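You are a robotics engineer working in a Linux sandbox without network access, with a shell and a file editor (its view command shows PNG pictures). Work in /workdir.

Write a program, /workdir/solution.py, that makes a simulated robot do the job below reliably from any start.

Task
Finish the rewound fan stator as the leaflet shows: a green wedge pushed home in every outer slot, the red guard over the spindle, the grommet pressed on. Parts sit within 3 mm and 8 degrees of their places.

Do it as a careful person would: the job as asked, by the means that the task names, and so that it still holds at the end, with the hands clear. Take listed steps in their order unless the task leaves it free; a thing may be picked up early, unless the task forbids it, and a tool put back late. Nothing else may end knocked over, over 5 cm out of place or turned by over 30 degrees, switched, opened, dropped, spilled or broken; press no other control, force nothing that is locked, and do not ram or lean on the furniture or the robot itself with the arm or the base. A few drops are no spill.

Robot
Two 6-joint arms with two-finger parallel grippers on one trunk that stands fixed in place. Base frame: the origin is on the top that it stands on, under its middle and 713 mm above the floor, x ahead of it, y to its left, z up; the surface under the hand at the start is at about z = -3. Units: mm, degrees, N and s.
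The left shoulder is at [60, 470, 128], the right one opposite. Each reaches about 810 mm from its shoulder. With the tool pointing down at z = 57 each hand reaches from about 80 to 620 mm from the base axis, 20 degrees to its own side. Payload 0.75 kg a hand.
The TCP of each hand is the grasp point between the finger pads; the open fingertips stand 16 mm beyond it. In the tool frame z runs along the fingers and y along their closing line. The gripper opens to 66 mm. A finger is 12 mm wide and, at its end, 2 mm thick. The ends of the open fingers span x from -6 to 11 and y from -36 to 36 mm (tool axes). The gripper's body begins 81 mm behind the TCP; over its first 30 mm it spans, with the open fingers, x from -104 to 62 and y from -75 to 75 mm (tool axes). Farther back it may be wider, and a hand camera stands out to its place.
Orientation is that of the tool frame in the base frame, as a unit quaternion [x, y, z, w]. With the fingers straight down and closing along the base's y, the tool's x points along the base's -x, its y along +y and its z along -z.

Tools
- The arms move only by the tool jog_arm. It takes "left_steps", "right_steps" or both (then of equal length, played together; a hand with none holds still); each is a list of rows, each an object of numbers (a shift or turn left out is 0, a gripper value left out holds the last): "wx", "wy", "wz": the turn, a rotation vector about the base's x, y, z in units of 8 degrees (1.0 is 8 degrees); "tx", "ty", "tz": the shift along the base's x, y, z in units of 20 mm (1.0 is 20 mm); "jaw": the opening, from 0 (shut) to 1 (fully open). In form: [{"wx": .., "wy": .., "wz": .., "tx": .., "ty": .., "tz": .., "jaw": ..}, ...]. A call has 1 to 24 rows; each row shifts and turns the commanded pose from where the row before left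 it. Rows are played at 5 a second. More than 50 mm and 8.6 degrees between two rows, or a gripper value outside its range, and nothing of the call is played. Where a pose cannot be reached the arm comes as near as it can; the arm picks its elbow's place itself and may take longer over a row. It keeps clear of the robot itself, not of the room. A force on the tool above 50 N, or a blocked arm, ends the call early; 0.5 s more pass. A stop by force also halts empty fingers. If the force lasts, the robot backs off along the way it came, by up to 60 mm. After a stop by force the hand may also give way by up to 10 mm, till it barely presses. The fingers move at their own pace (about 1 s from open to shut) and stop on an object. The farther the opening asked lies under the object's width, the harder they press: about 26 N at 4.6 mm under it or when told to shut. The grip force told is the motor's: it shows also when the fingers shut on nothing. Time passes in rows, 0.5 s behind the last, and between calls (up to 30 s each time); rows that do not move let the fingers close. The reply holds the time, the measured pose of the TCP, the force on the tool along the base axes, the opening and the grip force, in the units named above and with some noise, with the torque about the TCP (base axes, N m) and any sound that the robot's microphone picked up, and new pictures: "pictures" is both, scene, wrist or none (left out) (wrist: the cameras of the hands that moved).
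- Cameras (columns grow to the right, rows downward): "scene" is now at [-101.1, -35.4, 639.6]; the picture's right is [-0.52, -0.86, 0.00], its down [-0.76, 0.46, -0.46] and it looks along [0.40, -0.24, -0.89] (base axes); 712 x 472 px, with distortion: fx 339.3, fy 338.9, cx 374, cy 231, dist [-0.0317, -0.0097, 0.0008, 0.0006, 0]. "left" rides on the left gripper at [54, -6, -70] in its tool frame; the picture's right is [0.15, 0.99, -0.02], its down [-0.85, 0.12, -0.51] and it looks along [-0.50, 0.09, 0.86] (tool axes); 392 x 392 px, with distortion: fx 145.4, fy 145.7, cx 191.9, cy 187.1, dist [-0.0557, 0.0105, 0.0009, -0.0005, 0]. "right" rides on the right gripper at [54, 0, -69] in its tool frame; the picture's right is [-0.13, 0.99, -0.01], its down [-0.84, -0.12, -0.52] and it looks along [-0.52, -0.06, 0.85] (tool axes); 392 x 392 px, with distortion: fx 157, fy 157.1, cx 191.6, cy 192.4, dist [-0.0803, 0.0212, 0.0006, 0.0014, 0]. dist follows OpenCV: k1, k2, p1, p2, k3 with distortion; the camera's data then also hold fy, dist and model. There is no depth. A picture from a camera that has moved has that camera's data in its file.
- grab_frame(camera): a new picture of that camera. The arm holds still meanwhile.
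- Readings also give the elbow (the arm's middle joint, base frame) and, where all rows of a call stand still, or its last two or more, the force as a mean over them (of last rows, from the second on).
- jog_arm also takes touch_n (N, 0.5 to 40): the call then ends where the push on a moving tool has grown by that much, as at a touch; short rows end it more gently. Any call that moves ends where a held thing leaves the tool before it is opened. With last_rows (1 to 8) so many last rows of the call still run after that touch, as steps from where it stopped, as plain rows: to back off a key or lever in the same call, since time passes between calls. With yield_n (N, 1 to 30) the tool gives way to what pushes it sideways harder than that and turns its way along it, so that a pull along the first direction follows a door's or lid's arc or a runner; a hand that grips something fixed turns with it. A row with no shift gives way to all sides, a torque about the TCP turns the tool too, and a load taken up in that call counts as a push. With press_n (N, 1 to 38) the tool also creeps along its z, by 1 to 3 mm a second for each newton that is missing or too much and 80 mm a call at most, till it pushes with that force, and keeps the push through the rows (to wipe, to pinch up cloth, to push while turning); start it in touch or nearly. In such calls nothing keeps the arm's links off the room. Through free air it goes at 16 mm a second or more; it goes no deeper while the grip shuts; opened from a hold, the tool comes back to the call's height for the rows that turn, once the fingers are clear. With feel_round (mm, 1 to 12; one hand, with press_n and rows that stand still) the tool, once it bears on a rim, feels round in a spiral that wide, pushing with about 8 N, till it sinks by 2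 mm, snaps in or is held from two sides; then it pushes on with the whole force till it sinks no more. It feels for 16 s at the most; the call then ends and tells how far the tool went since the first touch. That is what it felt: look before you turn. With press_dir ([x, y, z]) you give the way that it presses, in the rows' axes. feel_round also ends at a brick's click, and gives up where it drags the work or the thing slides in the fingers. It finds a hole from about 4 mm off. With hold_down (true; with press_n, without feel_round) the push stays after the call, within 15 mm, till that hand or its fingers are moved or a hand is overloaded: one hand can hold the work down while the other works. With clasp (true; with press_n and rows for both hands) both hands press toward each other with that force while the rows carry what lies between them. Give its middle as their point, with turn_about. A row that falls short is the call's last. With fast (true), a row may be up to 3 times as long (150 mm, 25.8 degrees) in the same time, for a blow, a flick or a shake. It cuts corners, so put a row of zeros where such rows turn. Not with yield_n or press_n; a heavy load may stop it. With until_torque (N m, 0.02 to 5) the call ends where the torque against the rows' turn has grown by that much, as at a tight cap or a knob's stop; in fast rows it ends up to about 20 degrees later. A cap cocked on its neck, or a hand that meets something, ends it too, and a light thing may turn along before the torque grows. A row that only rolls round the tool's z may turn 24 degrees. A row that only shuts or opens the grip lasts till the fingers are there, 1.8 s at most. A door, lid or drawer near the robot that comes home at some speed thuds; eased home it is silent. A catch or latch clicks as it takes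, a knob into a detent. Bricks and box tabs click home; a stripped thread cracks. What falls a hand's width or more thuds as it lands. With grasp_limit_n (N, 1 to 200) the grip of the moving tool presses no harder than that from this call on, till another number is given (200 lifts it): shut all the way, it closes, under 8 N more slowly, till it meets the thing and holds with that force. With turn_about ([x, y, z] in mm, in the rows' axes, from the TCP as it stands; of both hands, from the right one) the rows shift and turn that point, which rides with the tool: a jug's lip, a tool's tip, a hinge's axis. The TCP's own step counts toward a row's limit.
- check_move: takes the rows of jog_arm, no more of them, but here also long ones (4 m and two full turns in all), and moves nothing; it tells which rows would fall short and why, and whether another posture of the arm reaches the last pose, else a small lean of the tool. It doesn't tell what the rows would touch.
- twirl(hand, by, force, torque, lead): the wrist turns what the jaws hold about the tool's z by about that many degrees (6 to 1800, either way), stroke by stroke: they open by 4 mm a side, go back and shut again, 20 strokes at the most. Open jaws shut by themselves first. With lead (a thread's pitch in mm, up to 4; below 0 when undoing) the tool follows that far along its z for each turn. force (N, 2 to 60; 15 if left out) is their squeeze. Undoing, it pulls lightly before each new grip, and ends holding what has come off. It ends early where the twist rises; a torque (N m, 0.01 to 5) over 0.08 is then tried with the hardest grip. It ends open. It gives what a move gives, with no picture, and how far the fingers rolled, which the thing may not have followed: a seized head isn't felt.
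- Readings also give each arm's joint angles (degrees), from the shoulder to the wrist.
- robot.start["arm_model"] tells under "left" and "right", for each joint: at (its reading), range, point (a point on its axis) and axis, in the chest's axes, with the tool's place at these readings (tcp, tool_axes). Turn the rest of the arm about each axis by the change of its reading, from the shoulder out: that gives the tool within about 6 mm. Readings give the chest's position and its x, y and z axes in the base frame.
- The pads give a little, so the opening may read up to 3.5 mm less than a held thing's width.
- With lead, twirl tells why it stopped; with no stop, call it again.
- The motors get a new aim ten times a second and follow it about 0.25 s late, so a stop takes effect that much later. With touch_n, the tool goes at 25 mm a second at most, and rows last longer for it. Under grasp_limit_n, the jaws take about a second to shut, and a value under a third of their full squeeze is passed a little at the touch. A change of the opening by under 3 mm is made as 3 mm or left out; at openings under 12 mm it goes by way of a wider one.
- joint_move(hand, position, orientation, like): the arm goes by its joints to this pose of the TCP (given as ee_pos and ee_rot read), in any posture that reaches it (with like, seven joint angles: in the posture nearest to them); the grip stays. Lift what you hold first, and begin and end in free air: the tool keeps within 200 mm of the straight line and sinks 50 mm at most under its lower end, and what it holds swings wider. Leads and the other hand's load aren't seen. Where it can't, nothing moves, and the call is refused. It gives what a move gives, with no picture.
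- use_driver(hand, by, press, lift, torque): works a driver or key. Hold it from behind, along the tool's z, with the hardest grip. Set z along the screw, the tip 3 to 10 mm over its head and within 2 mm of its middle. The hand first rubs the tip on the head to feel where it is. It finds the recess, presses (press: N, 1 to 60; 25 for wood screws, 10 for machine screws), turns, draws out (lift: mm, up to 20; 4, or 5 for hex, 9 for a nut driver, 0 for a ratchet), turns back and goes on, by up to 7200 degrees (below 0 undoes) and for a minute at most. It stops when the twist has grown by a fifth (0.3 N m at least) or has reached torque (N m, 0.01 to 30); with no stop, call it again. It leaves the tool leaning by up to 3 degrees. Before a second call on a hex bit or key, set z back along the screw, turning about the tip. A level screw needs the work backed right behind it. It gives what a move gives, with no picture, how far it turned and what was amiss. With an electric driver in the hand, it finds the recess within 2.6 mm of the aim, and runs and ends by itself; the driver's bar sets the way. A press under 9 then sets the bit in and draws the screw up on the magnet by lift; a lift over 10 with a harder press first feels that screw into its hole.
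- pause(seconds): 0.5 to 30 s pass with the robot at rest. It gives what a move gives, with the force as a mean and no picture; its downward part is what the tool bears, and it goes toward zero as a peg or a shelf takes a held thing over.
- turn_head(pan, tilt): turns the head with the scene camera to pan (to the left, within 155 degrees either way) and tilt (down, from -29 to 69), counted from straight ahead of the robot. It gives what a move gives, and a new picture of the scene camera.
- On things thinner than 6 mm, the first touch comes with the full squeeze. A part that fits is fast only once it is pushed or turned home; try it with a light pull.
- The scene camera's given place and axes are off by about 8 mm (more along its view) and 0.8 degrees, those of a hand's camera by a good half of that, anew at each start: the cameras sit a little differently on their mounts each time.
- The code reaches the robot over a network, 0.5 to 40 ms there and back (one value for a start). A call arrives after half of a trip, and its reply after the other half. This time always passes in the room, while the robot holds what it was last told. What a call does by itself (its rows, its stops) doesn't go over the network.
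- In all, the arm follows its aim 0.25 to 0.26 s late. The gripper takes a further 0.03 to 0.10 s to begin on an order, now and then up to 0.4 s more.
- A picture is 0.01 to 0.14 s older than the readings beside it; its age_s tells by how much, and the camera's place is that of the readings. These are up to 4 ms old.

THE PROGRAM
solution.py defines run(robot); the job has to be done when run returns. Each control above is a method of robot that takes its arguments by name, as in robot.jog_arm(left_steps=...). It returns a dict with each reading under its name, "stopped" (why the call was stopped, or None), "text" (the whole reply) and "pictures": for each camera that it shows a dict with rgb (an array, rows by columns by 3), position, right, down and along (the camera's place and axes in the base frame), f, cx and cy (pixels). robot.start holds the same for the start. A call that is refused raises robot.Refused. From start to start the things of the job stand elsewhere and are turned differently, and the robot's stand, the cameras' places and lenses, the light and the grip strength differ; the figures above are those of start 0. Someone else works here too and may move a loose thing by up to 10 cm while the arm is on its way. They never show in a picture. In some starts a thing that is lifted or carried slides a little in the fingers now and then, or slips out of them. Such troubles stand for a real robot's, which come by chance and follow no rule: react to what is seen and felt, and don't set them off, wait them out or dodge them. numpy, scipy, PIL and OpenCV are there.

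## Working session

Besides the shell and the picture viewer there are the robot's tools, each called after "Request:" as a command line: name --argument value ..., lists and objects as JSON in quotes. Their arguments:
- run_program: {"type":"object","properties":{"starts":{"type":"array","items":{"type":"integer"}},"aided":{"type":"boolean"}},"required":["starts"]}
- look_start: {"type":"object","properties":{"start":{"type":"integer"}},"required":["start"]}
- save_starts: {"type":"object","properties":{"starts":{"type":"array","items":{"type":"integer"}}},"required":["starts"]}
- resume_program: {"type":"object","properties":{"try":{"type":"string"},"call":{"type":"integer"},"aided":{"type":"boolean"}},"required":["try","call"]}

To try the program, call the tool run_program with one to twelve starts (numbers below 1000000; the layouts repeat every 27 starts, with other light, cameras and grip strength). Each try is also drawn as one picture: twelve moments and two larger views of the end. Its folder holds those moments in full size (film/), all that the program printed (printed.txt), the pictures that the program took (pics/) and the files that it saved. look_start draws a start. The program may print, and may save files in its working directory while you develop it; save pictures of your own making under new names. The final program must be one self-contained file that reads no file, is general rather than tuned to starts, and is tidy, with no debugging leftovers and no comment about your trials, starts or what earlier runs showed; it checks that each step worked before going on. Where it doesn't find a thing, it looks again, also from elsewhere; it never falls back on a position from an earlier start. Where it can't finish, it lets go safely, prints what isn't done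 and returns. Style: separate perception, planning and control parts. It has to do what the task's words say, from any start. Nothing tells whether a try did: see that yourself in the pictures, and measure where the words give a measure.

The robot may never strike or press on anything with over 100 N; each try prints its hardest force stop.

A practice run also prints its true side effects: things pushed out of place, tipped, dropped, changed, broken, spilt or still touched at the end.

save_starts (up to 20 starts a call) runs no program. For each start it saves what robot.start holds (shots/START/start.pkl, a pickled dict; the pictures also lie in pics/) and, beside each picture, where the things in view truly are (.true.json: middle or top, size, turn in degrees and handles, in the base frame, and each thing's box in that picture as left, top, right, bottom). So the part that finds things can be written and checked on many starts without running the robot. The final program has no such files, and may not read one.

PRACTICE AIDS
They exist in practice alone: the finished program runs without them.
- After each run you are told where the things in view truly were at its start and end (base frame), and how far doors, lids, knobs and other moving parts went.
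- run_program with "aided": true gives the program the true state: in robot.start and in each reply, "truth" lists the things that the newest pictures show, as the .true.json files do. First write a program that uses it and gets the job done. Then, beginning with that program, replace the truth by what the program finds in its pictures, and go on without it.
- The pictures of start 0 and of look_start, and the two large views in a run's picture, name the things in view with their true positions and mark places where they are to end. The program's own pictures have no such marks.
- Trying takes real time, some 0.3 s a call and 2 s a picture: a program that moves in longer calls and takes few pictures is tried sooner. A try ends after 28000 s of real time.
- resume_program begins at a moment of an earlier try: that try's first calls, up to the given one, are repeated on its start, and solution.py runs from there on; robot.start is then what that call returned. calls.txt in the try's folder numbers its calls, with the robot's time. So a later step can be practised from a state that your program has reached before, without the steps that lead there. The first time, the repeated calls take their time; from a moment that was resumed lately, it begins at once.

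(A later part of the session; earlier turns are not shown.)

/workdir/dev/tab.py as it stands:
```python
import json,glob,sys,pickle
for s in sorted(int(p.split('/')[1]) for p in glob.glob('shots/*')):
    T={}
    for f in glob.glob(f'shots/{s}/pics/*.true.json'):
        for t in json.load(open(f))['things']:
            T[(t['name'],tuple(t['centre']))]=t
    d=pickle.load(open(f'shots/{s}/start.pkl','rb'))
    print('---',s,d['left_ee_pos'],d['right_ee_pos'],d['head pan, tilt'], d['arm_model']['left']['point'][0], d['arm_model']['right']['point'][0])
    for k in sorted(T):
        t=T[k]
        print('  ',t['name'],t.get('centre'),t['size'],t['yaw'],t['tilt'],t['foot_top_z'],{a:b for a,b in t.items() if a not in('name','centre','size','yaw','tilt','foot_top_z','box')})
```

View /workdir/dev/z0.png

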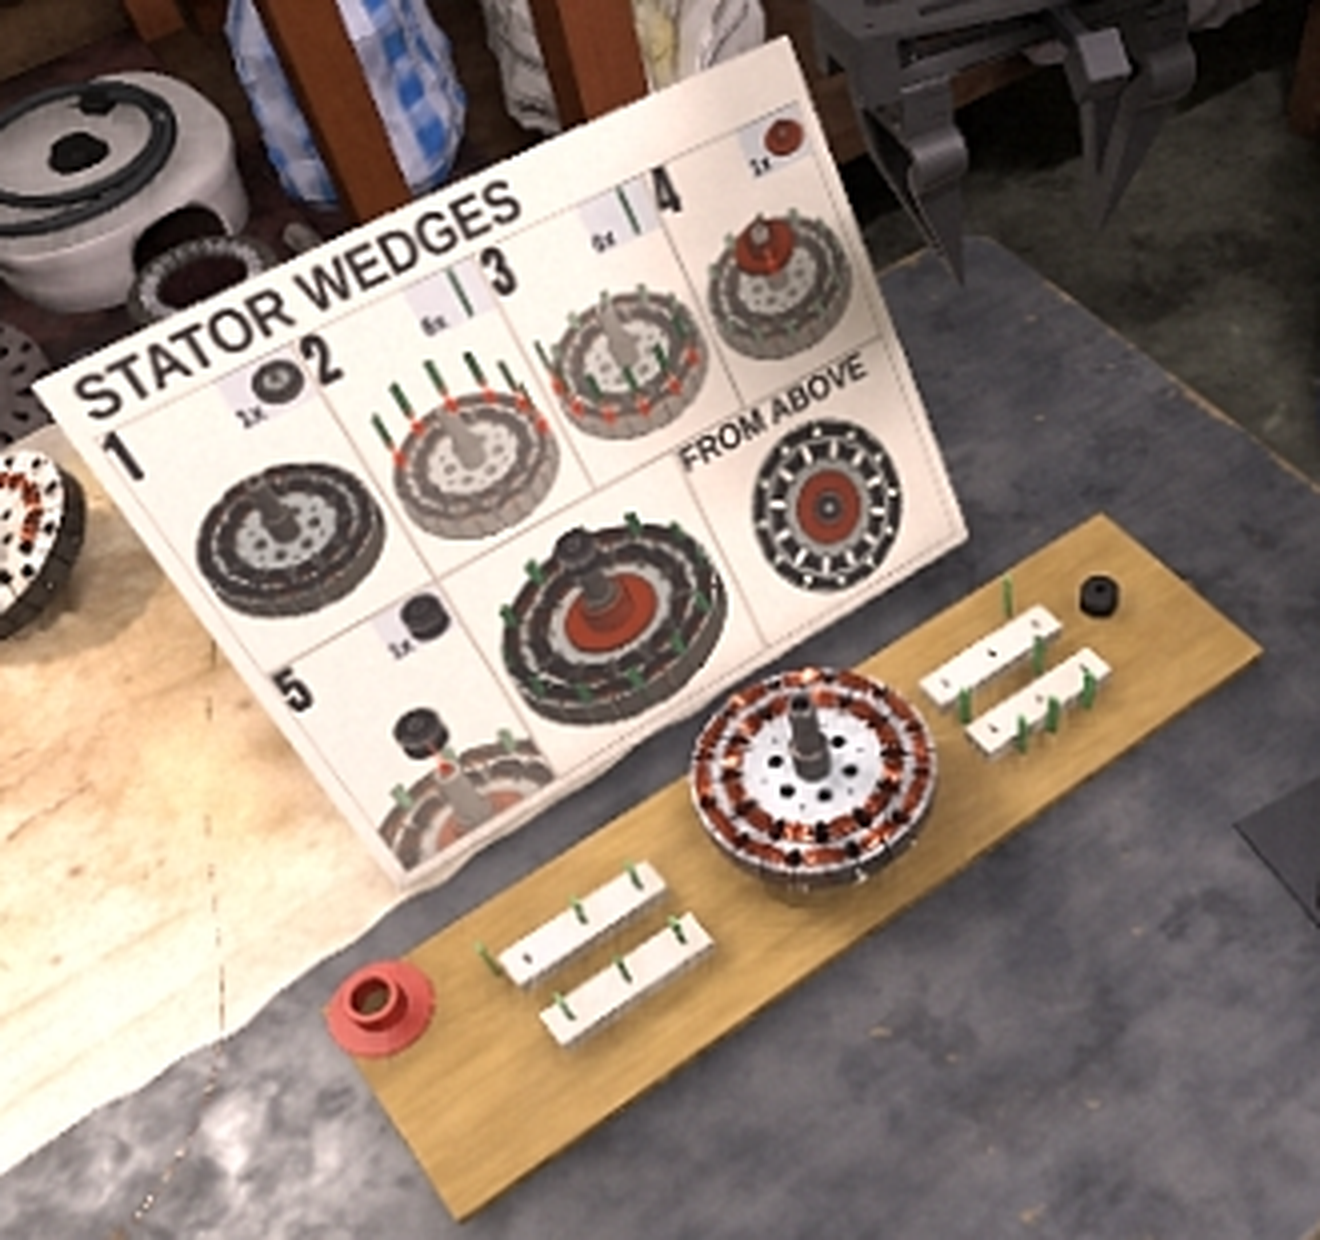

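```bash
cd /workdir; sed -i "s/t\['size'\],t\['yaw'\],t\['tilt'\],t\['foot_top_z'\]/t.get('size'),t.get('yaw'),t.get('tilt'),t.get('foot_top_z')/" dev/tab.py; python3 dev/tab.py | sed -n '/--- 9/,$p'
python3 -c "
from PIL import Image
W=Image.new('RGB',(712*2,472*3))
for i,s in enumerate([2,3,4,5,6,7]):
    W.paste(Image.open(f'shots/{s}/pics/000_scene.png'),((i%2)*712,(i//2)*472))
W.save('dev/m.png')
"
```

```text
--- 9 [395.9, 471.1, 247.2] [416.1, -364.3, 251.3] [-3.1, 55.1] [60.0, 470.0, -48.0] [60.0, -470.0, -48.0]
   black rubber grommet [216.0, -342.0, 12.0] [23.0, 23.0, 14.0] -166.0 0 [4.0, 19.0] {}
   emery paper [669.0, -157.0, -2.0] None None None None {'corners': [[719.0, -133.0, -3.0], [697.0, -110.0, -3.0], [620.0, -181.0, -1.0], [641.0, -204.0, 0.0]], 'top_z': 0.0, 'own_corners': [[697.0, -110.0, -3.0], [620.0, -181.0, -1.0], [641.0, -204.0, 0.0], [719.0, -133.0, -3.0]], 'lies_open': 1.0}
   green slot wedge [179.0, -223.0, 21.0] [2.0, 6.0, 33.0] -74.0 0 [4.0, 37.0] {}
   green slot wedge [200.0, -265.0, 21.0] [2.0, 6.0, 33.0] -98.0 0 [4.0, 37.0] {}
   green slot wedge [223.0, -302.0, 21.0] [2.0, 6.0, 33.0] 81.0 0 [4.0, 37.0] {}
   green slot wedge [228.0, -257.0, 21.0] [2.0, 6.0, 33.0] -81.0 0 [4.0, 37.0] {}
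   green slot wedge [229.0, -216.0, 21.0] [2.0, 6.0, 33.0] 92.0 0 [4.0, 37.0] {}
   green slot wedge [244.0, 60.0, 21.0] [2.0, 6.0, 33.0] 81.0 0 [4.0, 37.0] {}
   green slot wedge [265.0, -288.0, 21.0] [2.0, 6.0, 33.0] 110.0 0 [4.0, 37.0] {}
   orange side cutters handle [719.0, -182.0, 4.0] None None None None {'handles': [[750.0, -173.0, 3.0]], 'moves': 'turns', 'axis': [0.0, 0.0, -1.0], 'pivot': [670.0, -199.0, 3.0], 'now': 0.0, 'shut_open': [0.0, 38.0]}
   red guard disc [269.0, 131.0, 13.0] [54.0, 54.0, 16.0] -119.0 0 [4.0, 21.0] {}
   red side cutters [632.0, -90.0, 5.0] [169.0, 46.0, 16.0] 45.0 0 [-3.0, 13.0] {}
   red side cutters handle [640.0, -115.0, 5.0] None None None None {'handles': [[625.0, -139.0, 5.0]], 'moves': 'turns', 'axis': [0.0, 0.0, 1.0], 'pivot': [671.0, -65.0, 5.0], 'now': -0.0, 'shut_open': [0.0, 38.0]}
   rewound fan stator [221.0, -127.0, 59.0] [127.0, 127.0, 93.0] -90.0 0 [12.0, 105.0] {}
   stator leaflet [425.0, -122.0, 127.0] [411.0, 188.0, 260.0] -90.0 0 [-3.0, 256.0] {}
   wedging board [221.0, -127.0, 16.0] [538.0, 144.0, 39.0] -90.0 0 [-4.0, 35.0] {}
--- 10 [300.4, 470.8, 324.9] [279.1, -348.8, 360.7] [-34.5, 68.8] [60.0, 470.0, -48.0] [60.0, -470.0, -48.0]
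   black rubber grommet [228.0, -384.0, 14.0] [24.0, 24.0, 15.0] 40.0 0 [6.0, 21.0] {}
   green slot wedge [207.0, -286.0, 23.0] [3.0, 6.0, 34.0] -83.0 0 [6.0, 41.0] {}
   green slot wedge [227.0, -53.0, 23.0] [3.0, 6.0, 34.0] -91.0 0 [6.0, 41.0] {}
   green slot wedge [242.0, -20.0, 23.0] [3.0, 6.0, 34.0] 66.0 0 [6.0, 41.0] {}
   green slot wedge [243.0, -350.0, 23.0] [3.0, 6.0, 34.0] 91.0 0 [6.0, 41.0] {}
   green slot wedge [272.0, -19.0, 23.0] [3.0, 6.0, 34.0] -84.0 0 [6.0, 41.0] {}
   green slot wedge [281.0, 31.0, 23.0] [3.0, 6.0, 34.0] -65.0 0 [6.0, 41.0] {}
   green slot wedge [288.0, -48.0, 23.0] [3.0, 6.0, 34.0] 56.0 0 [6.0, 41.0] {}
   red guard disc [247.0, 86.0, 15.0] [57.0, 57.0, 17.0] 90.0 0 [6.0, 23.0] {}
   rewound fan stator [248.0, -163.0, 63.0] [133.0, 133.0, 98.0] -91.0 0 [14.0, 112.0] {}
   stator leaflet [452.0, -160.0, 124.0] [400.0, 183.0, 253.0] -91.0 0 [-2.0, 251.0] {}
   wedging board [248.0, -163.0, 18.0] [565.0, 151.0, 41.0] -91.0 0 [-3.0, 39.0] {}
--- 11 [300.1, 469.8, 320.5] [316.7, -459.5, 324.5] [-11.5, 64.8] [60.0, 470.0, -48.0] [60.0, -470.0, -48.0]
   black rubber grommet [269.0, -434.0, 15.0] [24.0, 24.0, 15.0] 73.0 0 [7.0, 23.0] {}
   green slot wedge [230.0, -385.0, 25.0] [3.0, 6.0, 34.0] 101.0 0 [7.0, 42.0] {}
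   green slot wedge [233.0, -338.0, 25.0] [3.0, 6.0, 34.0] 71.0 0 [7.0, 42.0] {}
   green slot wedge [256.0, -99.0, 25.0] [3.0, 6.0, 34.0] 71.0 0 [7.0, 42.0] {}
   green slot wedge [267.0, -296.0, 25.0] [3.0, 6.0, 34.0] 81.0 0 [7.0, 42.0] {}
   green slot wedge [271.0, -346.0, 25.0] [3.0, 6.0, 34.0] 74.0 0 [7.0, 42.0] {}
   green slot wedge [296.0, -301.0, 25.0] [3.0, 6.0, 34.0] -91.0 0 [7.0, 42.0] {}
   green slot wedge [300.0, -82.0, 25.0] [3.0, 6.0, 34.0] -91.0 0 [7.0, 42.0] {}
   green slot wedge [301.0, -47.0, 25.0] [3.0, 6.0, 34.0] 96.0 0 [7.0, 42.0] {}
   red guard disc [248.0, 62.0, 16.0] [57.0, 57.0, 17.0] 46.0 0 [7.0, 25.0] {}
   rewound fan stator [276.0, -191.0, 65.0] [134.0, 134.0, 98.0] -91.0 0 [16.0, 114.0] {}
   stator leaflet [479.0, -190.0, 122.0] [388.0, 178.0, 245.0] -91.0 0 [-1.0, 244.0] {}
   wedging board [276.0, -191.0, 19.0] [567.0, 152.0, 42.0] -91.0 0 [-2.0, 40.0] {}
```

View /workdir/dev/z1.png

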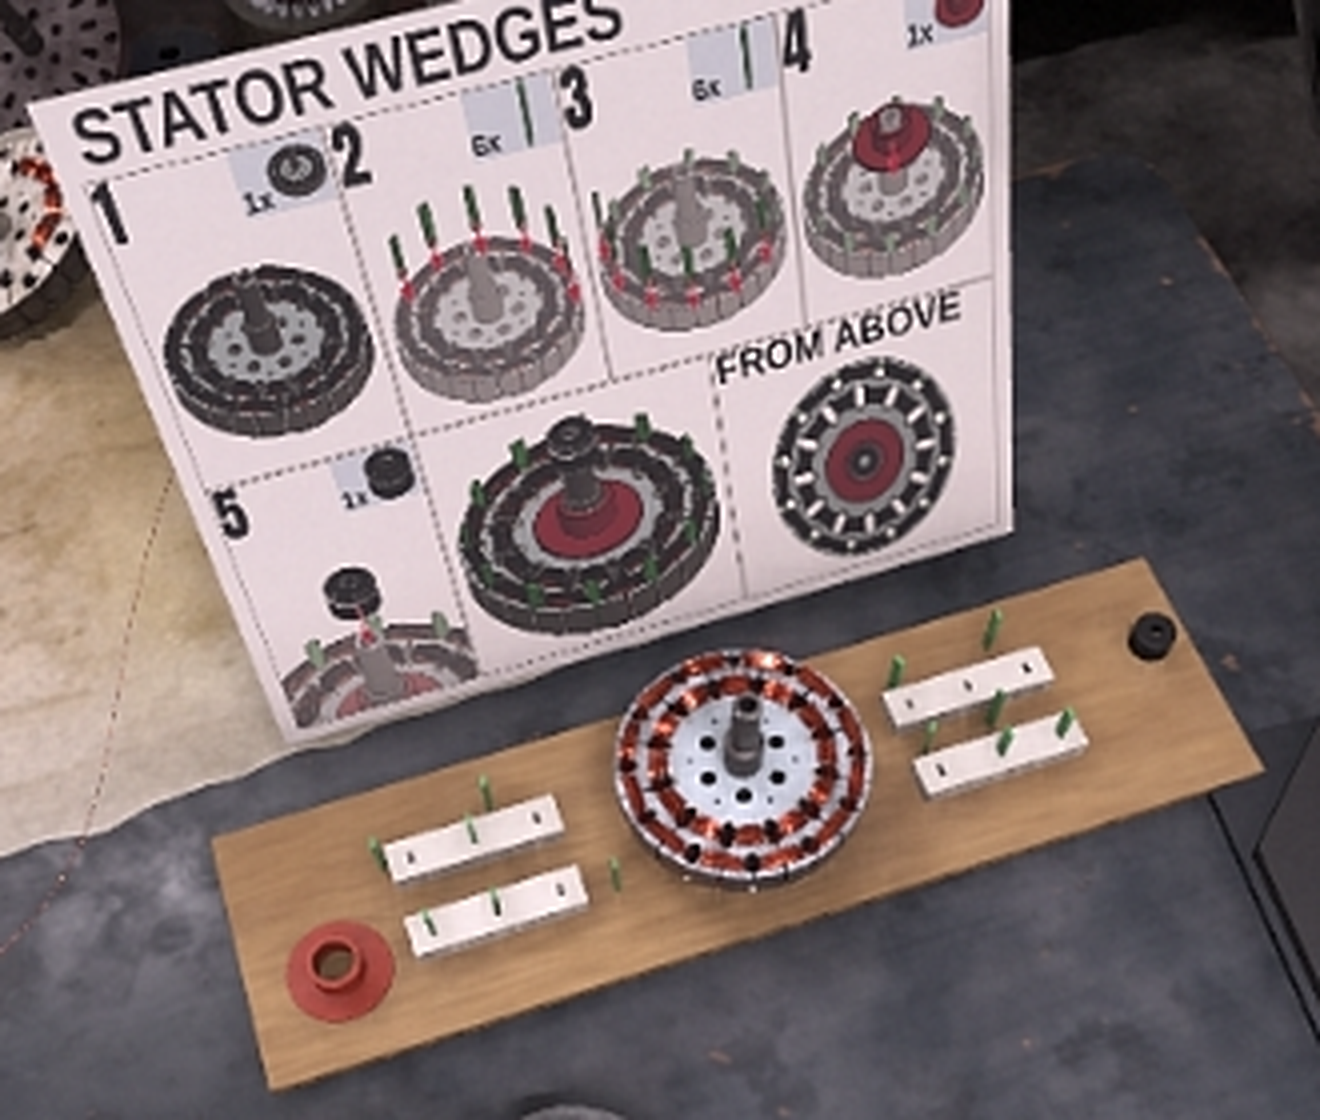

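View /workdir/dev/m.png

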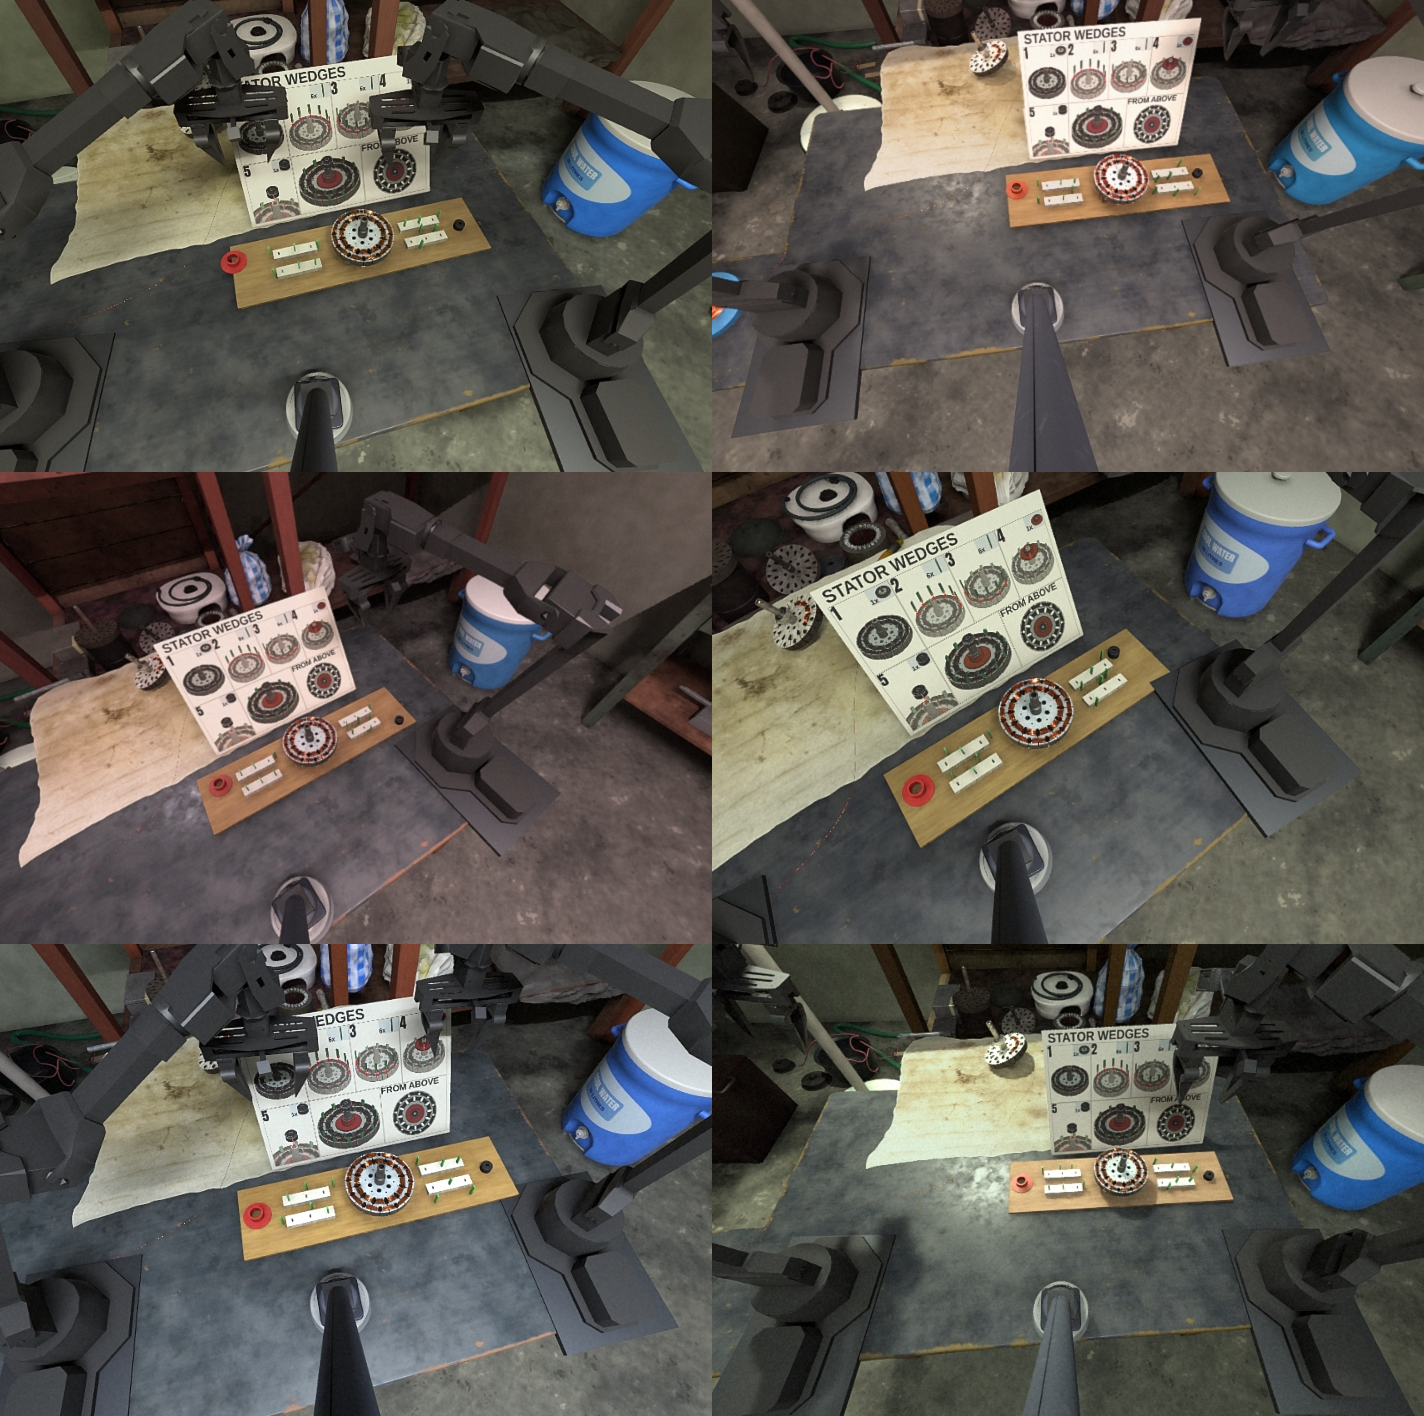

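Request:
save_starts --starts '[12,13,14,15,16,17,18,19,20,21,22,23,24,25,26,27,28,29,54,56]'

```text
shots/12: start.pkl, pics/000_scene.true.json, pics/000_right.true.json, pics/000_left.true.json
shots/13: start.pkl, pics/000_scene.true.json, pics/000_right.true.json, pics/000_left.true.json
shots/14: start.pkl, pics/000_scene.true.json, pics/000_right.true.json, pics/000_left.true.json
shots/15: start.pkl, pics/000_scene.true.json, pics/000_right.true.json, pics/000_left.true.json
shots/16: start.pkl, pics/000_scene.true.json, pics/000_right.true.json, pics/000_left.true.json
shots/17: start.pkl, pics/000_scene.true.json, pics/000_right.true.json, pics/000_left.true.json
shots/18: start.pkl, pics/000_scene.true.json, pics/000_right.true.json, pics/000_left.true.json
shots/19: start.pkl, pics/000_scene.true.json, pics/000_right.true.json, pics/000_left.true.json
shots/20: start.pkl, pics/000_scene.true.json, pics/000_right.true.json, pics/000_left.true.json
shots/21: start.pkl, pics/000_scene.true.json, pics/000_right.true.json, pics/000_left.true.json
shots/22: start.pkl, pics/000_scene.true.json, pics/000_right.true.json, pics/000_left.true.json
shots/23: start.pkl, pics/000_scene.true.json, pics/000_right.true.json, pics/000_left.true.json
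shots/24: start.pkl, pics/000_scene.true.json, pics/000_right.true.json, pics/000_left.true.json
shots/25: start.pkl, pics/000_scene.true.json, pics/000_right.true.json, pics/000_left.true.json
shots/26: start.pkl, pics/000_scene.true.json, pics/000_right.true.json, pics/000_left.true.json
shots/27: start.pkl, pics/000_scene.true.json, pics/000_right.true.json, pics/000_left.true.json
shots/28: start.pkl, pics/000_scene.true.json, pics/000_right.true.json, pics/000_left.true.json
shots/29: start.pkl, pics/000_scene.true.json, pics/000_right.true.json, pics/000_left.true.json
shots/54: start.pkl, pics/000_scene.true.json, pics/000_right.true.json, pics/000_left.true.json
shots/56: start.pkl, pics/000_scene.true.json, pics/000_right.true.json, pics/000_left.true.json
```

```bash
cd /workdir; cat > dev/tab2.py <<'E'
import json,glob,sys,pickle
import numpy as np
for s in sorted(int(p.split('/')[1]) for p in glob.glob('shots/*')):
    T={}
    for f in glob.glob(f'shots/{s}/pics/*.true.json'):
        for t in json.load(open(f))['things']:
            T[(t['name'],tuple(t.get('centre',[0])))]=t
    g=lambda n:[t for k,t in T.items() if k[0]==n]
    st=g('rewound fan stator')[0]; gu=g('red guard disc'); gr=g('black rubber grommet'); w=g('green slot wedge')
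    R=lambda t:int(np.hypot(t['centre'][0]-60,t['centre'][1]+470))
    L=lambda t:int(np.hypot(t['centre'][0]-60,t['centre'][1]-470))
    lf=g('stator leaflet')[0]
    d=pickle.load(open(f'shots/{s}/start.pkl','rb'))
    print(s,st['centre'][:2],st['size'][0],st['yaw'],'R',R(st),'L',L(st),'guard',[(R(t),t['tilt']) for t in gu],'grom',[(R(t),t['tilt']) for t in gr],'w',len(w),(min(map(R,w)),max(map(R,w)),max(t['tilt'] for t in w)) if w else '', 'leaf',lf['centre'][0]-st['centre'][0],[ (int(p['f']),p['rgb'].shape[1]) for p in d['pictures'].values()])
E
python3 dev/tab2.py
```

```text
0 [290.0, -169.0] 128.0 -82.0 R 378 L 679 guard [(604, 0)] grom [(288, 0)] w 6 (446, 544, 2) leaf 201.0 [(339, 712), (157, 392), (145, 392)]
1 [192.0, -128.0] 122.0 -85.0 R 366 L 612 guard [(560, 0)] grom [(200, 0)] w 6 (215, 302, 0) leaf 203.0 [(344, 712), (173, 392), (200, 392)]
2 [302.0, -113.0] 126.0 -81.0 R 431 L 631 guard [(661, 0)] grom [(305, 0)] w 11 (326, 596, 1) leaf 201.0 [(363, 712), (148, 392), (155, 392)]
3 [271.0, -227.0] 127.0 -90.0 R 321 L 728 guard [(540, 0)] grom [(226, 0)] w 10 (202, 495, 0) leaf 203.0 [(308, 712), (145, 392), (145, 392)]
4 [278.0, -190.0] 127.0 -94.0 R 354 L 695 guard [(564, 0)] grom [(161, 0)] w 7 (215, 513, 2) leaf 203.0 [(303, 712), (138, 392), (169, 392)]
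5 [196.0, -135.0] 129.0 -83.0 R 361 L 620 guard [(581, 0)] grom [(237, 0)] w 11 (235, 522, 2) leaf 201.0 [(381, 712), (135, 392), (164, 392)]
6 [205.0, -116.0] 134.0 -87.0 R 382 L 603 guard [(619, 0)] grom [(193, 0)] w 11 (197, 565, 0) leaf 203.0 [(346, 712), (164, 392), (147, 392)]
7 [297.0, -140.0] 125.0 -87.0 R 406 L 654 guard [(608, 0)] grom [(265, 0)] w 5 (293, 573, 0) leaf 188.0 [(302, 712), (153, 392), (157, 392)]
8 [276.0, -148.0] 134.0 -88.0 R 387 L 654 guard [(594, 0)] grom [(226, 0)] w 6 (256, 554, 0) leaf 204.0 [(312, 712), (152, 392), (168, 392)]
9 [221.0, -127.0] 127.0 -90.0 R 378 L 618 guard [(636, 0)] grom [(201, 0)] w 7 (234, 561, 0) leaf 204.0 [(397, 712), (182, 392), (133, 392)]
10 [248.0, -163.0] 133.0 -91.0 R 359 L 660 guard [(586, 0)] grom [(188, 0)] w 7 (218, 547, 0) leaf 204.0 [(289, 712), (180, 392), (158, 392)]
11 [276.0, -191.0] 134.0 -91.0 R 352 L 695 guard [(564, 0)] grom [(212, 0)] w 8 (190, 486, 0) leaf 203.0 [(289, 712), (159, 392), (157, 392)]
12 [227.0, -137.0] 129.0 -87.0 R 372 L 629 guard [(594, 0)] grom [(215, 0)] w 9 (221, 538, 0) leaf 203.0 [(321, 712), (162, 392), (137, 392)]
13 [270.0, -203.0] 126.0 -93.0 R 339 L 705 guard [(541, 0)] grom [(190, 0)] w 7 (219, 499, 0) leaf 205.0 [(335, 712), (138, 392), (137, 392)]
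14 [281.0, -143.0] 127.0 -80.0 R 394 L 651 guard [(591, 0)] grom [(298, 0)] w 9 (267, 535, 0) leaf 200.0 [(351, 712), (139, 392), (180, 392)]
15 [262.0, -224.0] 126.0 -91.0 R 318 L 722 guard [(534, 0)] grom [(178, 0)] w 12 (178, 478, 0) leaf 204.0 [(363, 712), (149, 392), (207, 392)]
16 [271.0, -205.0] 129.0 -92.0 R 338 L 707 guard [(567, 0)] grom [(207, 0)] w 6 (186, 438, 0) leaf 204.0 [(284, 712), (152, 392), (153, 392)]
17 [246.0, -85.0] 124.0 -78.0 R 427 L 585 guard [(622, 0)] grom [(259, 0)] w 12 (280, 597, 2) leaf 198.0 [(343, 712), (154, 392), (154, 392)]
18 [273.0, -181.0] 126.0 -84.0 R 359 L 684 guard [(536, 0)] grom [(264, 0)] w 9 (211, 495, 0) leaf 202.0 [(341, 712), (142, 392), (162, 392)]
19 [290.0, -157.0] 131.0 -92.0 R 388 L 667 guard [(603, 0)] grom [(246, 0)] w 6 (452, 552, 0) leaf 204.0 [(320, 712), (144, 392), (155, 392)]
20 [285.0, -140.0] 125.0 -86.0 R 399 L 650 guard [(592, 0)] grom [(278, 0)] w 7 (253, 534, 0) leaf 204.0 [(363, 712), (150, 392), (161, 392)]
21 [263.0, -128.0] 125.0 -95.0 R 397 L 631 guard [(622, 0)] grom [(209, 0)] w 10 (268, 569, 0) leaf 205.0 [(333, 712), (137, 392), (129, 392)]
22 [242.0, -131.0] 125.0 -96.0 R 384 L 627 guard [(614, 0)] grom [(163, 0)] w 12 (220, 563, 0) leaf 203.0 [(308, 712), (163, 392), (153, 392)]
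23 [235.0, -113.0] 129.0 -82.0 R 397 L 608 guard [(602, 0)] grom [(231, 0)] w 10 (242, 528, 1) leaf 201.0 [(372, 712), (157, 392), (137, 392)]Traceback (most recent call last):
  File "/workdir/dev/tab2.py", line 9, in <module>
    st=g('rewound fan stator')[0]; gu=g('red guard disc'); gr=g('black rubber grommet'); w=g('green slot wedge')
       ~~~~~~~~~~~~~~~~~~~~~~~^^^
IndexError: list index out of range
```

```bash
cd /workdir; sed -i "s/st=g('rewound fan stator')\[0\]/st=(g('rewound fan stator')+g('wedging board'))[0]/" dev/tab2.py; python3 dev/tab2.py | tail -8; python3 -c "
from PIL import Image
W=Image.new('RGB',(712*2,472))
for i,s in enumerate([24,27]):
    W.paste(Image.open(f'shots/{s}/pics/000_scene.png'),((i%2)*712,(i//2)*472))
W.save('dev/m.png')
"; python3 dev/tab.py | sed -n '/--- 27/,/--- 28/p'
```

```text
16 [271.0, -205.0] 129.0 -92.0 R 338 L 707 guard [(567, 0)] grom [(207, 0)] w 6 (186, 438, 0) leaf 204.0 [(284, 712), (152, 392), (153, 392)]
17 [246.0, -85.0] 124.0 -78.0 R 427 L 585 guard [(622, 0)] grom [(259, 0)] w 12 (280, 597, 2) leaf 198.0 [(343, 712), (154, 392), (154, 392)]
18 [273.0, -181.0] 126.0 -84.0 R 359 L 684 guard [(536, 0)] grom [(264, 0)] w 9 (211, 495, 0) leaf 202.0 [(341, 712), (142, 392), (162, 392)]
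19 [290.0, -157.0] 131.0 -92.0 R 388 L 667 guard [(603, 0)] grom [(246, 0)] w 6 (452, 552, 0) leaf 204.0 [(320, 712), (144, 392), (155, 392)]
20 [285.0, -140.0] 125.0 -86.0 R 399 L 650 guard [(592, 0)] grom [(278, 0)] w 7 (253, 534, 0) leaf 204.0 [(363, 712), (150, 392), (161, 392)]
21 [263.0, -128.0] 125.0 -95.0 R 397 L 631 guard [(622, 0)] grom [(209, 0)] w 10 (268, 569, 0) leaf 205.0 [(333, 712), (137, 392), (129, 392)]
22 [242.0, -131.0] 125.0 -96.0 R 384 L 627 guard [(614, 0)] grom [(163, 0)] w 12 (220, 563, 0) leaf 203.0 [(308, 712), (163, 392), (153, 392)]
23 [235.0, -113.0] 129.0 -82.0 R 397 L 608 guard [(602, 0)] grom [(231, 0)] w 10 (242, 528, 1) leaf 201.0 [(372, 712), (157, 392), (137, 392)]
--- 27 [300.1, 470.1, 325.7] [308.1, -356.1, 342.3] [-23.3, 59.9] [60.0, 470.0, -48.0] [60.0, -470.0, -48.0]
   black rubber grommet [335.0, -384.0, 13.0] [23.0, 23.0, 15.0] -68.0 0 [6.0, 21.0] {}
   green slot wedge [245.0, -1.0, 23.0] [2.0, 6.0, 33.0] 98.0 0 [6.0, 39.0] {}
   green slot wedge [250.0, -35.0, 23.0] [2.0, 6.0, 33.0] 96.0 2 [6.0, 39.0] {}
   green slot wedge [254.0, -68.0, 23.0] [2.0, 6.0, 33.0] -82.0 0 [6.0, 39.0] {}
   green slot wedge [267.0, -286.0, 23.0] [2.0, 6.0, 33.0] 88.0 0 [6.0, 39.0] {}
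   green slot wedge [270.0, -307.0, 23.0] [2.0, 6.0, 33.0] 120.0 0 [6.0, 39.0] {}
   green slot wedge [273.0, -334.0, 23.0] [2.0, 6.0, 33.0] 111.0 0 [6.0, 39.0] {}
   green slot wedge [292.0, -29.0, 23.0] [2.0, 6.0, 33.0] 96.0 2 [6.0, 39.0] {}
   green slot wedge [294.0, 22.0, 23.0] [2.0, 6.0, 33.0] 96.0 0 [6.0, 39.0] {}
   green slot wedge [297.0, -63.0, 23.0] [2.0, 6.0, 33.0] -82.0 0 [6.0, 39.0] {}
   green slot wedge [300.0, -269.0, 23.0] [2.0, 6.0, 33.0] -62.0 0 [6.0, 39.0] {}
   green slot wedge [309.0, -324.0, 23.0] [2.0, 6.0, 33.0] -88.0 0 [6.0, 39.0] {}
   red guard disc [307.0, 82.0, 14.0] [54.0, 54.0, 17.0] -140.0 0 [6.0, 23.0] {}
   rewound fan stator [290.0, -169.0, 61.0] [128.0, 128.0, 94.0] -82.0 0 [14.0, 108.0] {}
   stator leaflet [491.0, -137.0, 125.0] [401.0, 184.0, 253.0] -82.0 0 [-2.0, 252.0] {}
   wedging board [290.0, -169.0, 17.0] [544.0, 146.0, 40.0] -82.0 0 [-3.0, 37.0] {}
--- 28 [396.6, 469.4, 278.5] [267.2, -378.7, 282.5] [-10.5, 68.8] [60.0, 470.0, -48.0] [60.0, -470.0, -48.0]Traceback (most recent call last):
  File "/workdir/dev/tab2.py", line 9, in <module>
    st=(g('rewound fan stator')+g('wedging board'))[0]; gu=g('red guard disc'); gr=g('black rubber grommet'); w=g('green slot wedge')
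       ~~~~~~~~~~~~~~~~~~~~~~~~~~~~~~~~~~~~~~~~~~~~^^^
IndexError: list index out of range
```

View /workdir/dev/m.png

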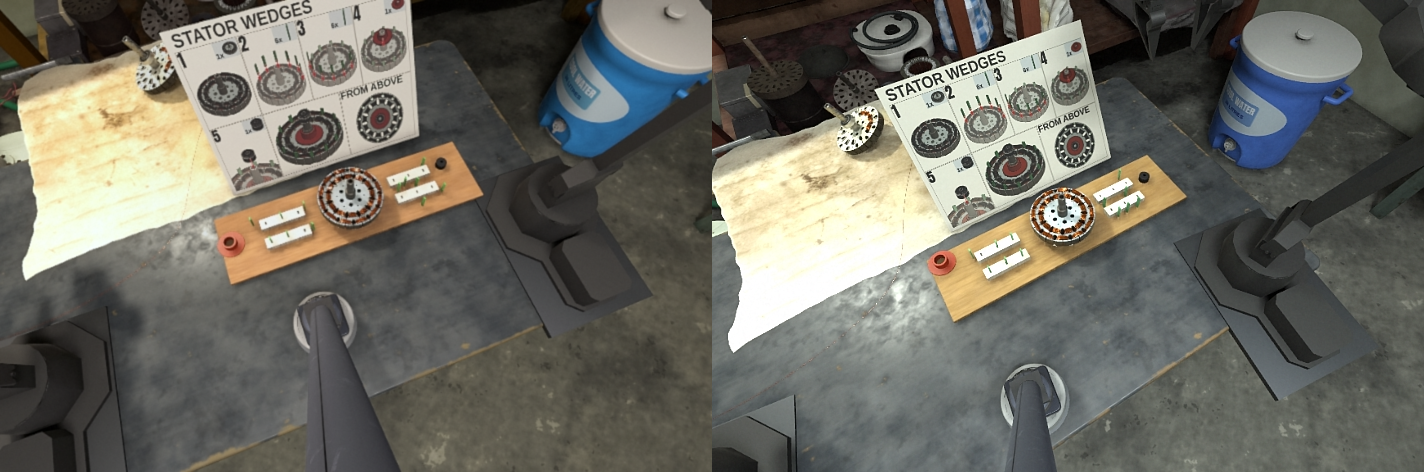

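```bash
cd /workdir; python3 dev/tab.py | sed -n '/--- 24/,/--- 27/p' | grep -v wedge\ ; cat > dev/explore_base.py <<'E'
import pickle
import numpy as np
from scipy.spatial.transform import Rotation as Rot

class Log:
    def __init__(s, robot):
        s.r = robot; s.items = [('start', {}, robot.start)]; s.last = robot.start; s.tag=''
        s.Refused = robot.Refused; s.start = robot.start
    def __getattr__(s, n):
        f = getattr(s.r, n)
        def g(**k):
            out = f(**k); out['tag']=s.tag; s.items.append((n, k, out))
            if 'right_ee_pos' in out: s.last = out
            return out
        return g
    def save(s):
        pickle.dump(s.items, open('log.pkl', 'wb'))

def down(yaw):
    return Rot.from_euler('z', yaw, degrees=True) * Rot.from_quat([0, 1, 0, 0])

class Arm:
    def __init__(s, r, side='right'):
        s.r = r; s.side = side
        s.p = np.array(r.last[side + '_ee_pos']); s.R = Rot.from_quat(r.last[side + '_ee_rot'])
    def meas(s):
        return np.array(s.r.last[s.side + '_ee_pos']), Rot.from_quat(s.r.last[s.side + '_ee_rot'])
    def go(s, p, R=None, step=25, hold=1, jaw=None, **k):
        R = s.R if R is None else R
        d = np.array(p, float) - s.p; w = np.degrees((R * s.R.inv()).as_rotvec())
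        n = int(max(1, np.ceil(np.linalg.norm(d) / step), np.ceil(np.linalg.norm(w) / 8)))
        row = dict(zip(['tx', 'ty', 'tz', 'wx', 'wy', 'wz'], map(float, np.r_[d / 20 / n, w / 8 / n])))
        if jaw is not None: row['jaw'] = jaw
        rows = [row] * n + [{'tx':0.0}] * hold
        while rows:
            out = s.r.jog_arm(**{s.side + '_steps': rows[:24]}, **(k if len(rows) <= 24 else {})); rows = rows[24:]
        s.p = np.array(p, float); s.R = R
        m, Rm = s.meas()
        out['cmd']=(s.p.copy(), s.R.as_quat())
        print(len(s.r.items)-1, 'cmd', s.p.round(1), 'err', (m - s.p).round(1), np.degrees((Rm * R.inv()).as_rotvec()).round(2), 'F', out[s.side + '_wrist_force'], 'op', out[s.side+'_opening'], out['stopped'])
        return out
E
cat dev/explore_base.py > solution.py; cat >> solution.py <<'E'

def run(robot):
    r = Log(robot)
    try:
        a = Arm(r)
        c = np.array([290, -169, 0.])
        o = a.go(c + [-30, 0, 220], down(0), pictures='both'); print(o['text']); print(o.keys())
        a.go(c + [-10, 0, 135], down(0), pictures='wrist')
        a.go(c + [-10, 0, 135], down(0), jaw=0.0, hold=5, pictures='wrist')
        a.go(c + [0, -58, 135], down(0), jaw=0.2, hold=5)
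        a.go(c + [0, -58, 90], down(0), pictures='wrist')
        a.go(c + [0, -58, 70], down(0), pictures='wrist')
        a.go(c + [0, -100, 70], down(0), jaw=0.5)
        a.go(c + [40, -100, 70], down(20), pictures='wrist')
        a.go(c + [40, -100, 135], down(20))
        a.go(c + [-110, 0, 135], down(0), jaw=1)
        a.go(c + [-110, 0, 50], down(0), pictures='wrist')
        a.go(c + [-85, 0, 40], down(0), pictures='both')
        a.go(c + [-90, 0, 135], down(0))
        a.go(c + [100, 0, 135], down(0))
        a.go(c + [90, 0, 50], down(0), pictures='both')
        a.go(c + [90, 0, 140], down(0))
        a.go([270, -40, 140], down(0), pictures='wrist')
        a.go([254, -68, 70], down(8), jaw=0.25, pictures='wrist')
        a.go([254, -68, 140], down(8))
        a.go([290, 40, 90], down(60), jaw=1, pictures='wrist')
        a.go([254, -68, 150], down(8))
        a.go([280, -300, 150], down(0), pictures='wrist')
        a.go([335, -384, 55], down(0), pictures='wrist')
        a.go([335, -384, 150], down(0))
        o = r.grab_frame(camera='right'); print(o['text'], o.keys())
        o = r.check_move(right_steps=[{'ty': 30}]); print(o)
    finally:
        r.save()
E
```

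```text
--- 24 [396.2, 470.4, 275.7] [377.3, -462.2, 280.7] [-19.5, 68.8] [60.0, 470.0, -48.0] [60.0, -470.0, -48.0]
   black rubber grommet [228.0, -328.0, 12.0] [22.0, 22.0, 14.0] -26.0 0 [5.0, 19.0] {}
   red guard disc [204.0, 120.0, 13.0] [52.0, 52.0, 16.0] 129.0 0 [5.0, 21.0] {}
   stator leaflet [405.0, -112.0, 127.0] [411.0, 188.0, 260.0] -89.0 0 [-3.0, 257.0] {}
--- 25 [289.9, 18.7, 246.9] [306.2, -284.7, 323.3] [-29.0, 68.8] [60.0, 470.0, -48.0] [60.0, -470.0, -48.0]
   black rubber grommet [200.0, -355.0, 9.0] [24.0, 24.0, 15.0] -128.0 0 [1.0, 16.0] {}
   red guard disc [221.0, 120.0, 10.0] [56.0, 56.0, 17.0] 45.0 0 [1.0, 18.0] {}
   rewound fan stator [228.0, -120.0, 57.0] [131.0, 131.0, 96.0] -91.0 0 [9.0, 105.0] {}
   stator leaflet [431.0, -118.0, 116.0] [389.0, 178.0, 246.0] -91.0 0 [-7.0, 239.0] {}
--- 26 [284.8, 59.1, 295.1] [393.1, -318.7, 256.9] [-21.4, 68.8] [60.0, 470.0, -48.0] [60.0, -470.0, -48.0]
   black rubber grommet [218.0, -316.0, 16.0] [24.0, 24.0, 15.0] -172.0 0 [8.0, 23.0] {}
   red guard disc [233.0, 165.0, 17.0] [56.0, 56.0, 17.0] -56.0 0 [8.0, 26.0] {}
   rewound fan stator [223.0, -111.0, 65.0] [133.0, 133.0, 98.0] -87.0 0 [16.0, 114.0] {}
   stator leaflet [426.0, -96.0, 125.0] [396.0, 182.0, 250.0] -87.0 0 [0.0, 250.0] {}
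   wedging board [223.0, -111.0, 20.0] [564.0, 151.0, 41.0] -87.0 0 [-1.0, 41.0] {}
   work cloth [571.0, 129.0, 0.0] None None None None {'corners': [[833.0, -214.0, 0.0], [790.0, 521.0, 1.0], [272.0, 513.0, 1.0], [358.0, -298.0, 0.0]], 'top_z': 2.0, 'own_corners': [[272.0, 513.0, 1.0], [358.0, -298.0, 0.0], [833.0, -214.0, 0.0], [790.0, 521.0, 1.0]], 'lies_open': 1.0}
--- 27 [300.1, 470.1, 325.7] [308.1, -356.1, 342.3] [-23.3, 59.9] [60.0, 470.0, -48.0] [60.0, -470.0, -48.0]
```

Request:
run_program --starts '[0]' --aided true

```text
start 0: the program ran to its end; ended at 42 s after 26 calls; force stops 0; side effects: none; picture: runs/004_start0/film.png
truly, at the start (base frame, mm): red guard disc middle [307.0, 82.0, 14.0], turned -140.0 degrees; black rubber grommet middle [335.0, -384.0, 13.0], turned -68.0 degrees; green slot wedge middle [254.0, -68.0, 23.0], turned -82.0 degrees; green slot wedge middle [250.0, -35.0, 23.0], turned 96.0 degrees; green slot wedge middle [245.0, -1.0, 23.0], turned 98.0 degrees; green slot wedge middle [297.0, -63.0, 23.0], turned -82.0 degrees; green slot wedge middle [292.0, -29.0, 23.0], turned 96.0 degrees; green slot wedge middle [293.0, 22.0, 23.0], turned 96.0 degrees; rewound fan stator middle [290.0, -169.0, 61.0], turned -82.0 degrees; stator leaflet middle [491.0, -137.0, 125.0], turned -82.0 degrees; wedging board middle [290.0, -169.0, 17.0], turned -82.0 degrees
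truly, at the end (base frame, mm): red guard disc middle [309.0, 52.0, 14.0], turned -138.0 degrees; black rubber grommet middle [350.0, -415.0, 13.0], turned -66.0 degrees; green slot wedge middle [295.0, 6.0, 7.0], turned 100.0 degrees; green slot wedge middle [279.0, -300.0, 9.0], turned -170.0 degrees; green slot wedge middle [264.0, -328.0, 7.0], turned -63.0 degrees; green slot wedge middle [270.0, -355.0, 7.0], turned -53.0 degrees; green slot wedge middle [302.0, -286.0, 7.0], turned -63.0 degrees; green slot wedge middle [322.0, -338.0, 7.0], turned -79.0 degrees; green slot wedge middle [383.0, -348.0, 7.0], turned 78.0 degrees; rewound fan stator middle [299.0, -202.0, 61.0], turned -73.0 degrees; wedging board middle [299.0, -202.0, 17.0], turned -81.0 degrees; stator leaflet middle [491.0, -137.0, 125.0], turned -82.0 degrees
truly, parts that move: red side cutters handle turns from 0 (shut) to 38 (open) degrees: -0 at the start, -0 to -0 on the way, -0 at the end; orange side cutters handle turns from 0 (shut) to 38 (open) degrees: -0 at the start, -0 to -0 on the way, -0 at the end
[-1.66  0.69  0.38] F [6.5, 13.2, 1.7] op 66.1 None
22 cmd [ 280. -300.  150.] err [-0.9  1.3 -1.7] [-0.8   0.69  0.  ] F [7.0, 7.3, 1.3] op 66.1 None
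23 cmd [ 335. -384.   55.] err [-0.3  0.1  7.7] [ 0.11 -0.57  0.11] F [1.6, 1.6, 5.2] op 66.1 None
24 cmd [ 335. -384.  150.] err [-1.9 -1.8 -5.5] [-0.57  1.26  0.  ] F [0.6, 0.3, -6.6] op 66.1 None
taken dict_keys(['stopped', 'text', 'taken', 'truth', 'pictures', 'tag'])
{'stopped': None, 'text': 'right hand would fall short: row 1 (row 1: the arm is stretched; short by 192.0 mm and 0.0 degrees; no clear posture reaches the last pose from here)', 'right hand would fall short': 'row 1 (row 1: the arm is stretched; short by 192.0 mm and 0.0 degrees; no clear posture reaches the last pose from here)', 'truth': [{'name': 'red guard disc', 'centre': [309.0, 52.0, 14.0], 'size': [54.0, 54.0, 17.0], 'yaw': -138.0, 'tilt': 0, 'foot_top_z': [6.0, 23.0]}, {'name': 'black rubber grommet', 'centre': [350.0, -415.0, 13.0], 'size': [23.0, 23.0, 15.0], 'yaw': -66.0, 'tilt': 0, 'foot_top_z': [6.0, 21.0]}, {'name': 'green slot wedge', 'centre': [295.0, 6.0, 7.0], 'size': [2.0, 6.0, 33.0], 'yaw': 100.0, 'tilt': 90, 'foot_top_z': [6.0, 8.0]}, {'name': 'green slot wedge', 'centre': [279.0, -300.0, 9.0], 'size': [2.0, 6.0, 33.0], 'yaw': -170.0, 'tilt': 90, 'foot_top_z': [6.0, 12.0]}, {'name': 'green slot wedge', 'centre': [264.0, -328.0, 7.0], 'size': [2.0, 6.0, 33.0], 'yaw': -63.0, 'tilt': 90, 'foot_top_z': [6.0, 8.0]}, {'name': 'green slot wedge', 'centre': [270.0, -355.0, 7.0], 'size': [2.0, 6.0, 33.0], 'yaw': -53.0, 'tilt': 90, 'foot_top_z': [6.0, 8.0]}, {'name': 'green slot wedge', 'centre': [302.0, -286.0, 7.0], 'size': [2.0, 6.0, 33.0], 'yaw': -63.0, 'tilt': 90, 'foot_top_z': [6.0, 8.0]}, {'name': 'green slot wedge', 'centre': [322.0, -338.0, 7.0], 'size': [2.0, 6.0, 33.0], 'yaw': -79.0, 'tilt': 90, 'foot_top_z': [6.0, 8.0]}, {'name': 'green slot wedge', 'centre': [383.0, -348.0, 7.0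], 'size': [2.0, 6.0, 33.0], 'yaw': 78.0, 'tilt': 90, 'foot_top_z': [6.0, 8.0]}, {'name': 'rewound fan stator', 'centre': [299.0, -202.0, 61.0], 'size': [128.0, 128.0, 94.0], 'yaw': -73.0, 'tilt': 0, 'foot_top_z': [14.0, 108.0]}, {'name': 'wedging board', 'centre': [299.0, -202.0, 17.0], 'size': [544.0, 146.0, 40.0], 'yaw': -81.0, 'tilt': 0, 'foot_top_z': [-3.0, 37.0]}, {'name': 'stator leaflet', 'centre': [491.0, -137.0, 125.0], 'size': [401.0, 184.0, 253.0], 'yaw': -82.0, 'tilt': 0, 'foot_top_z': [-2.0, 252.0]}], 'pictures': {}, 'tag': ''}
```

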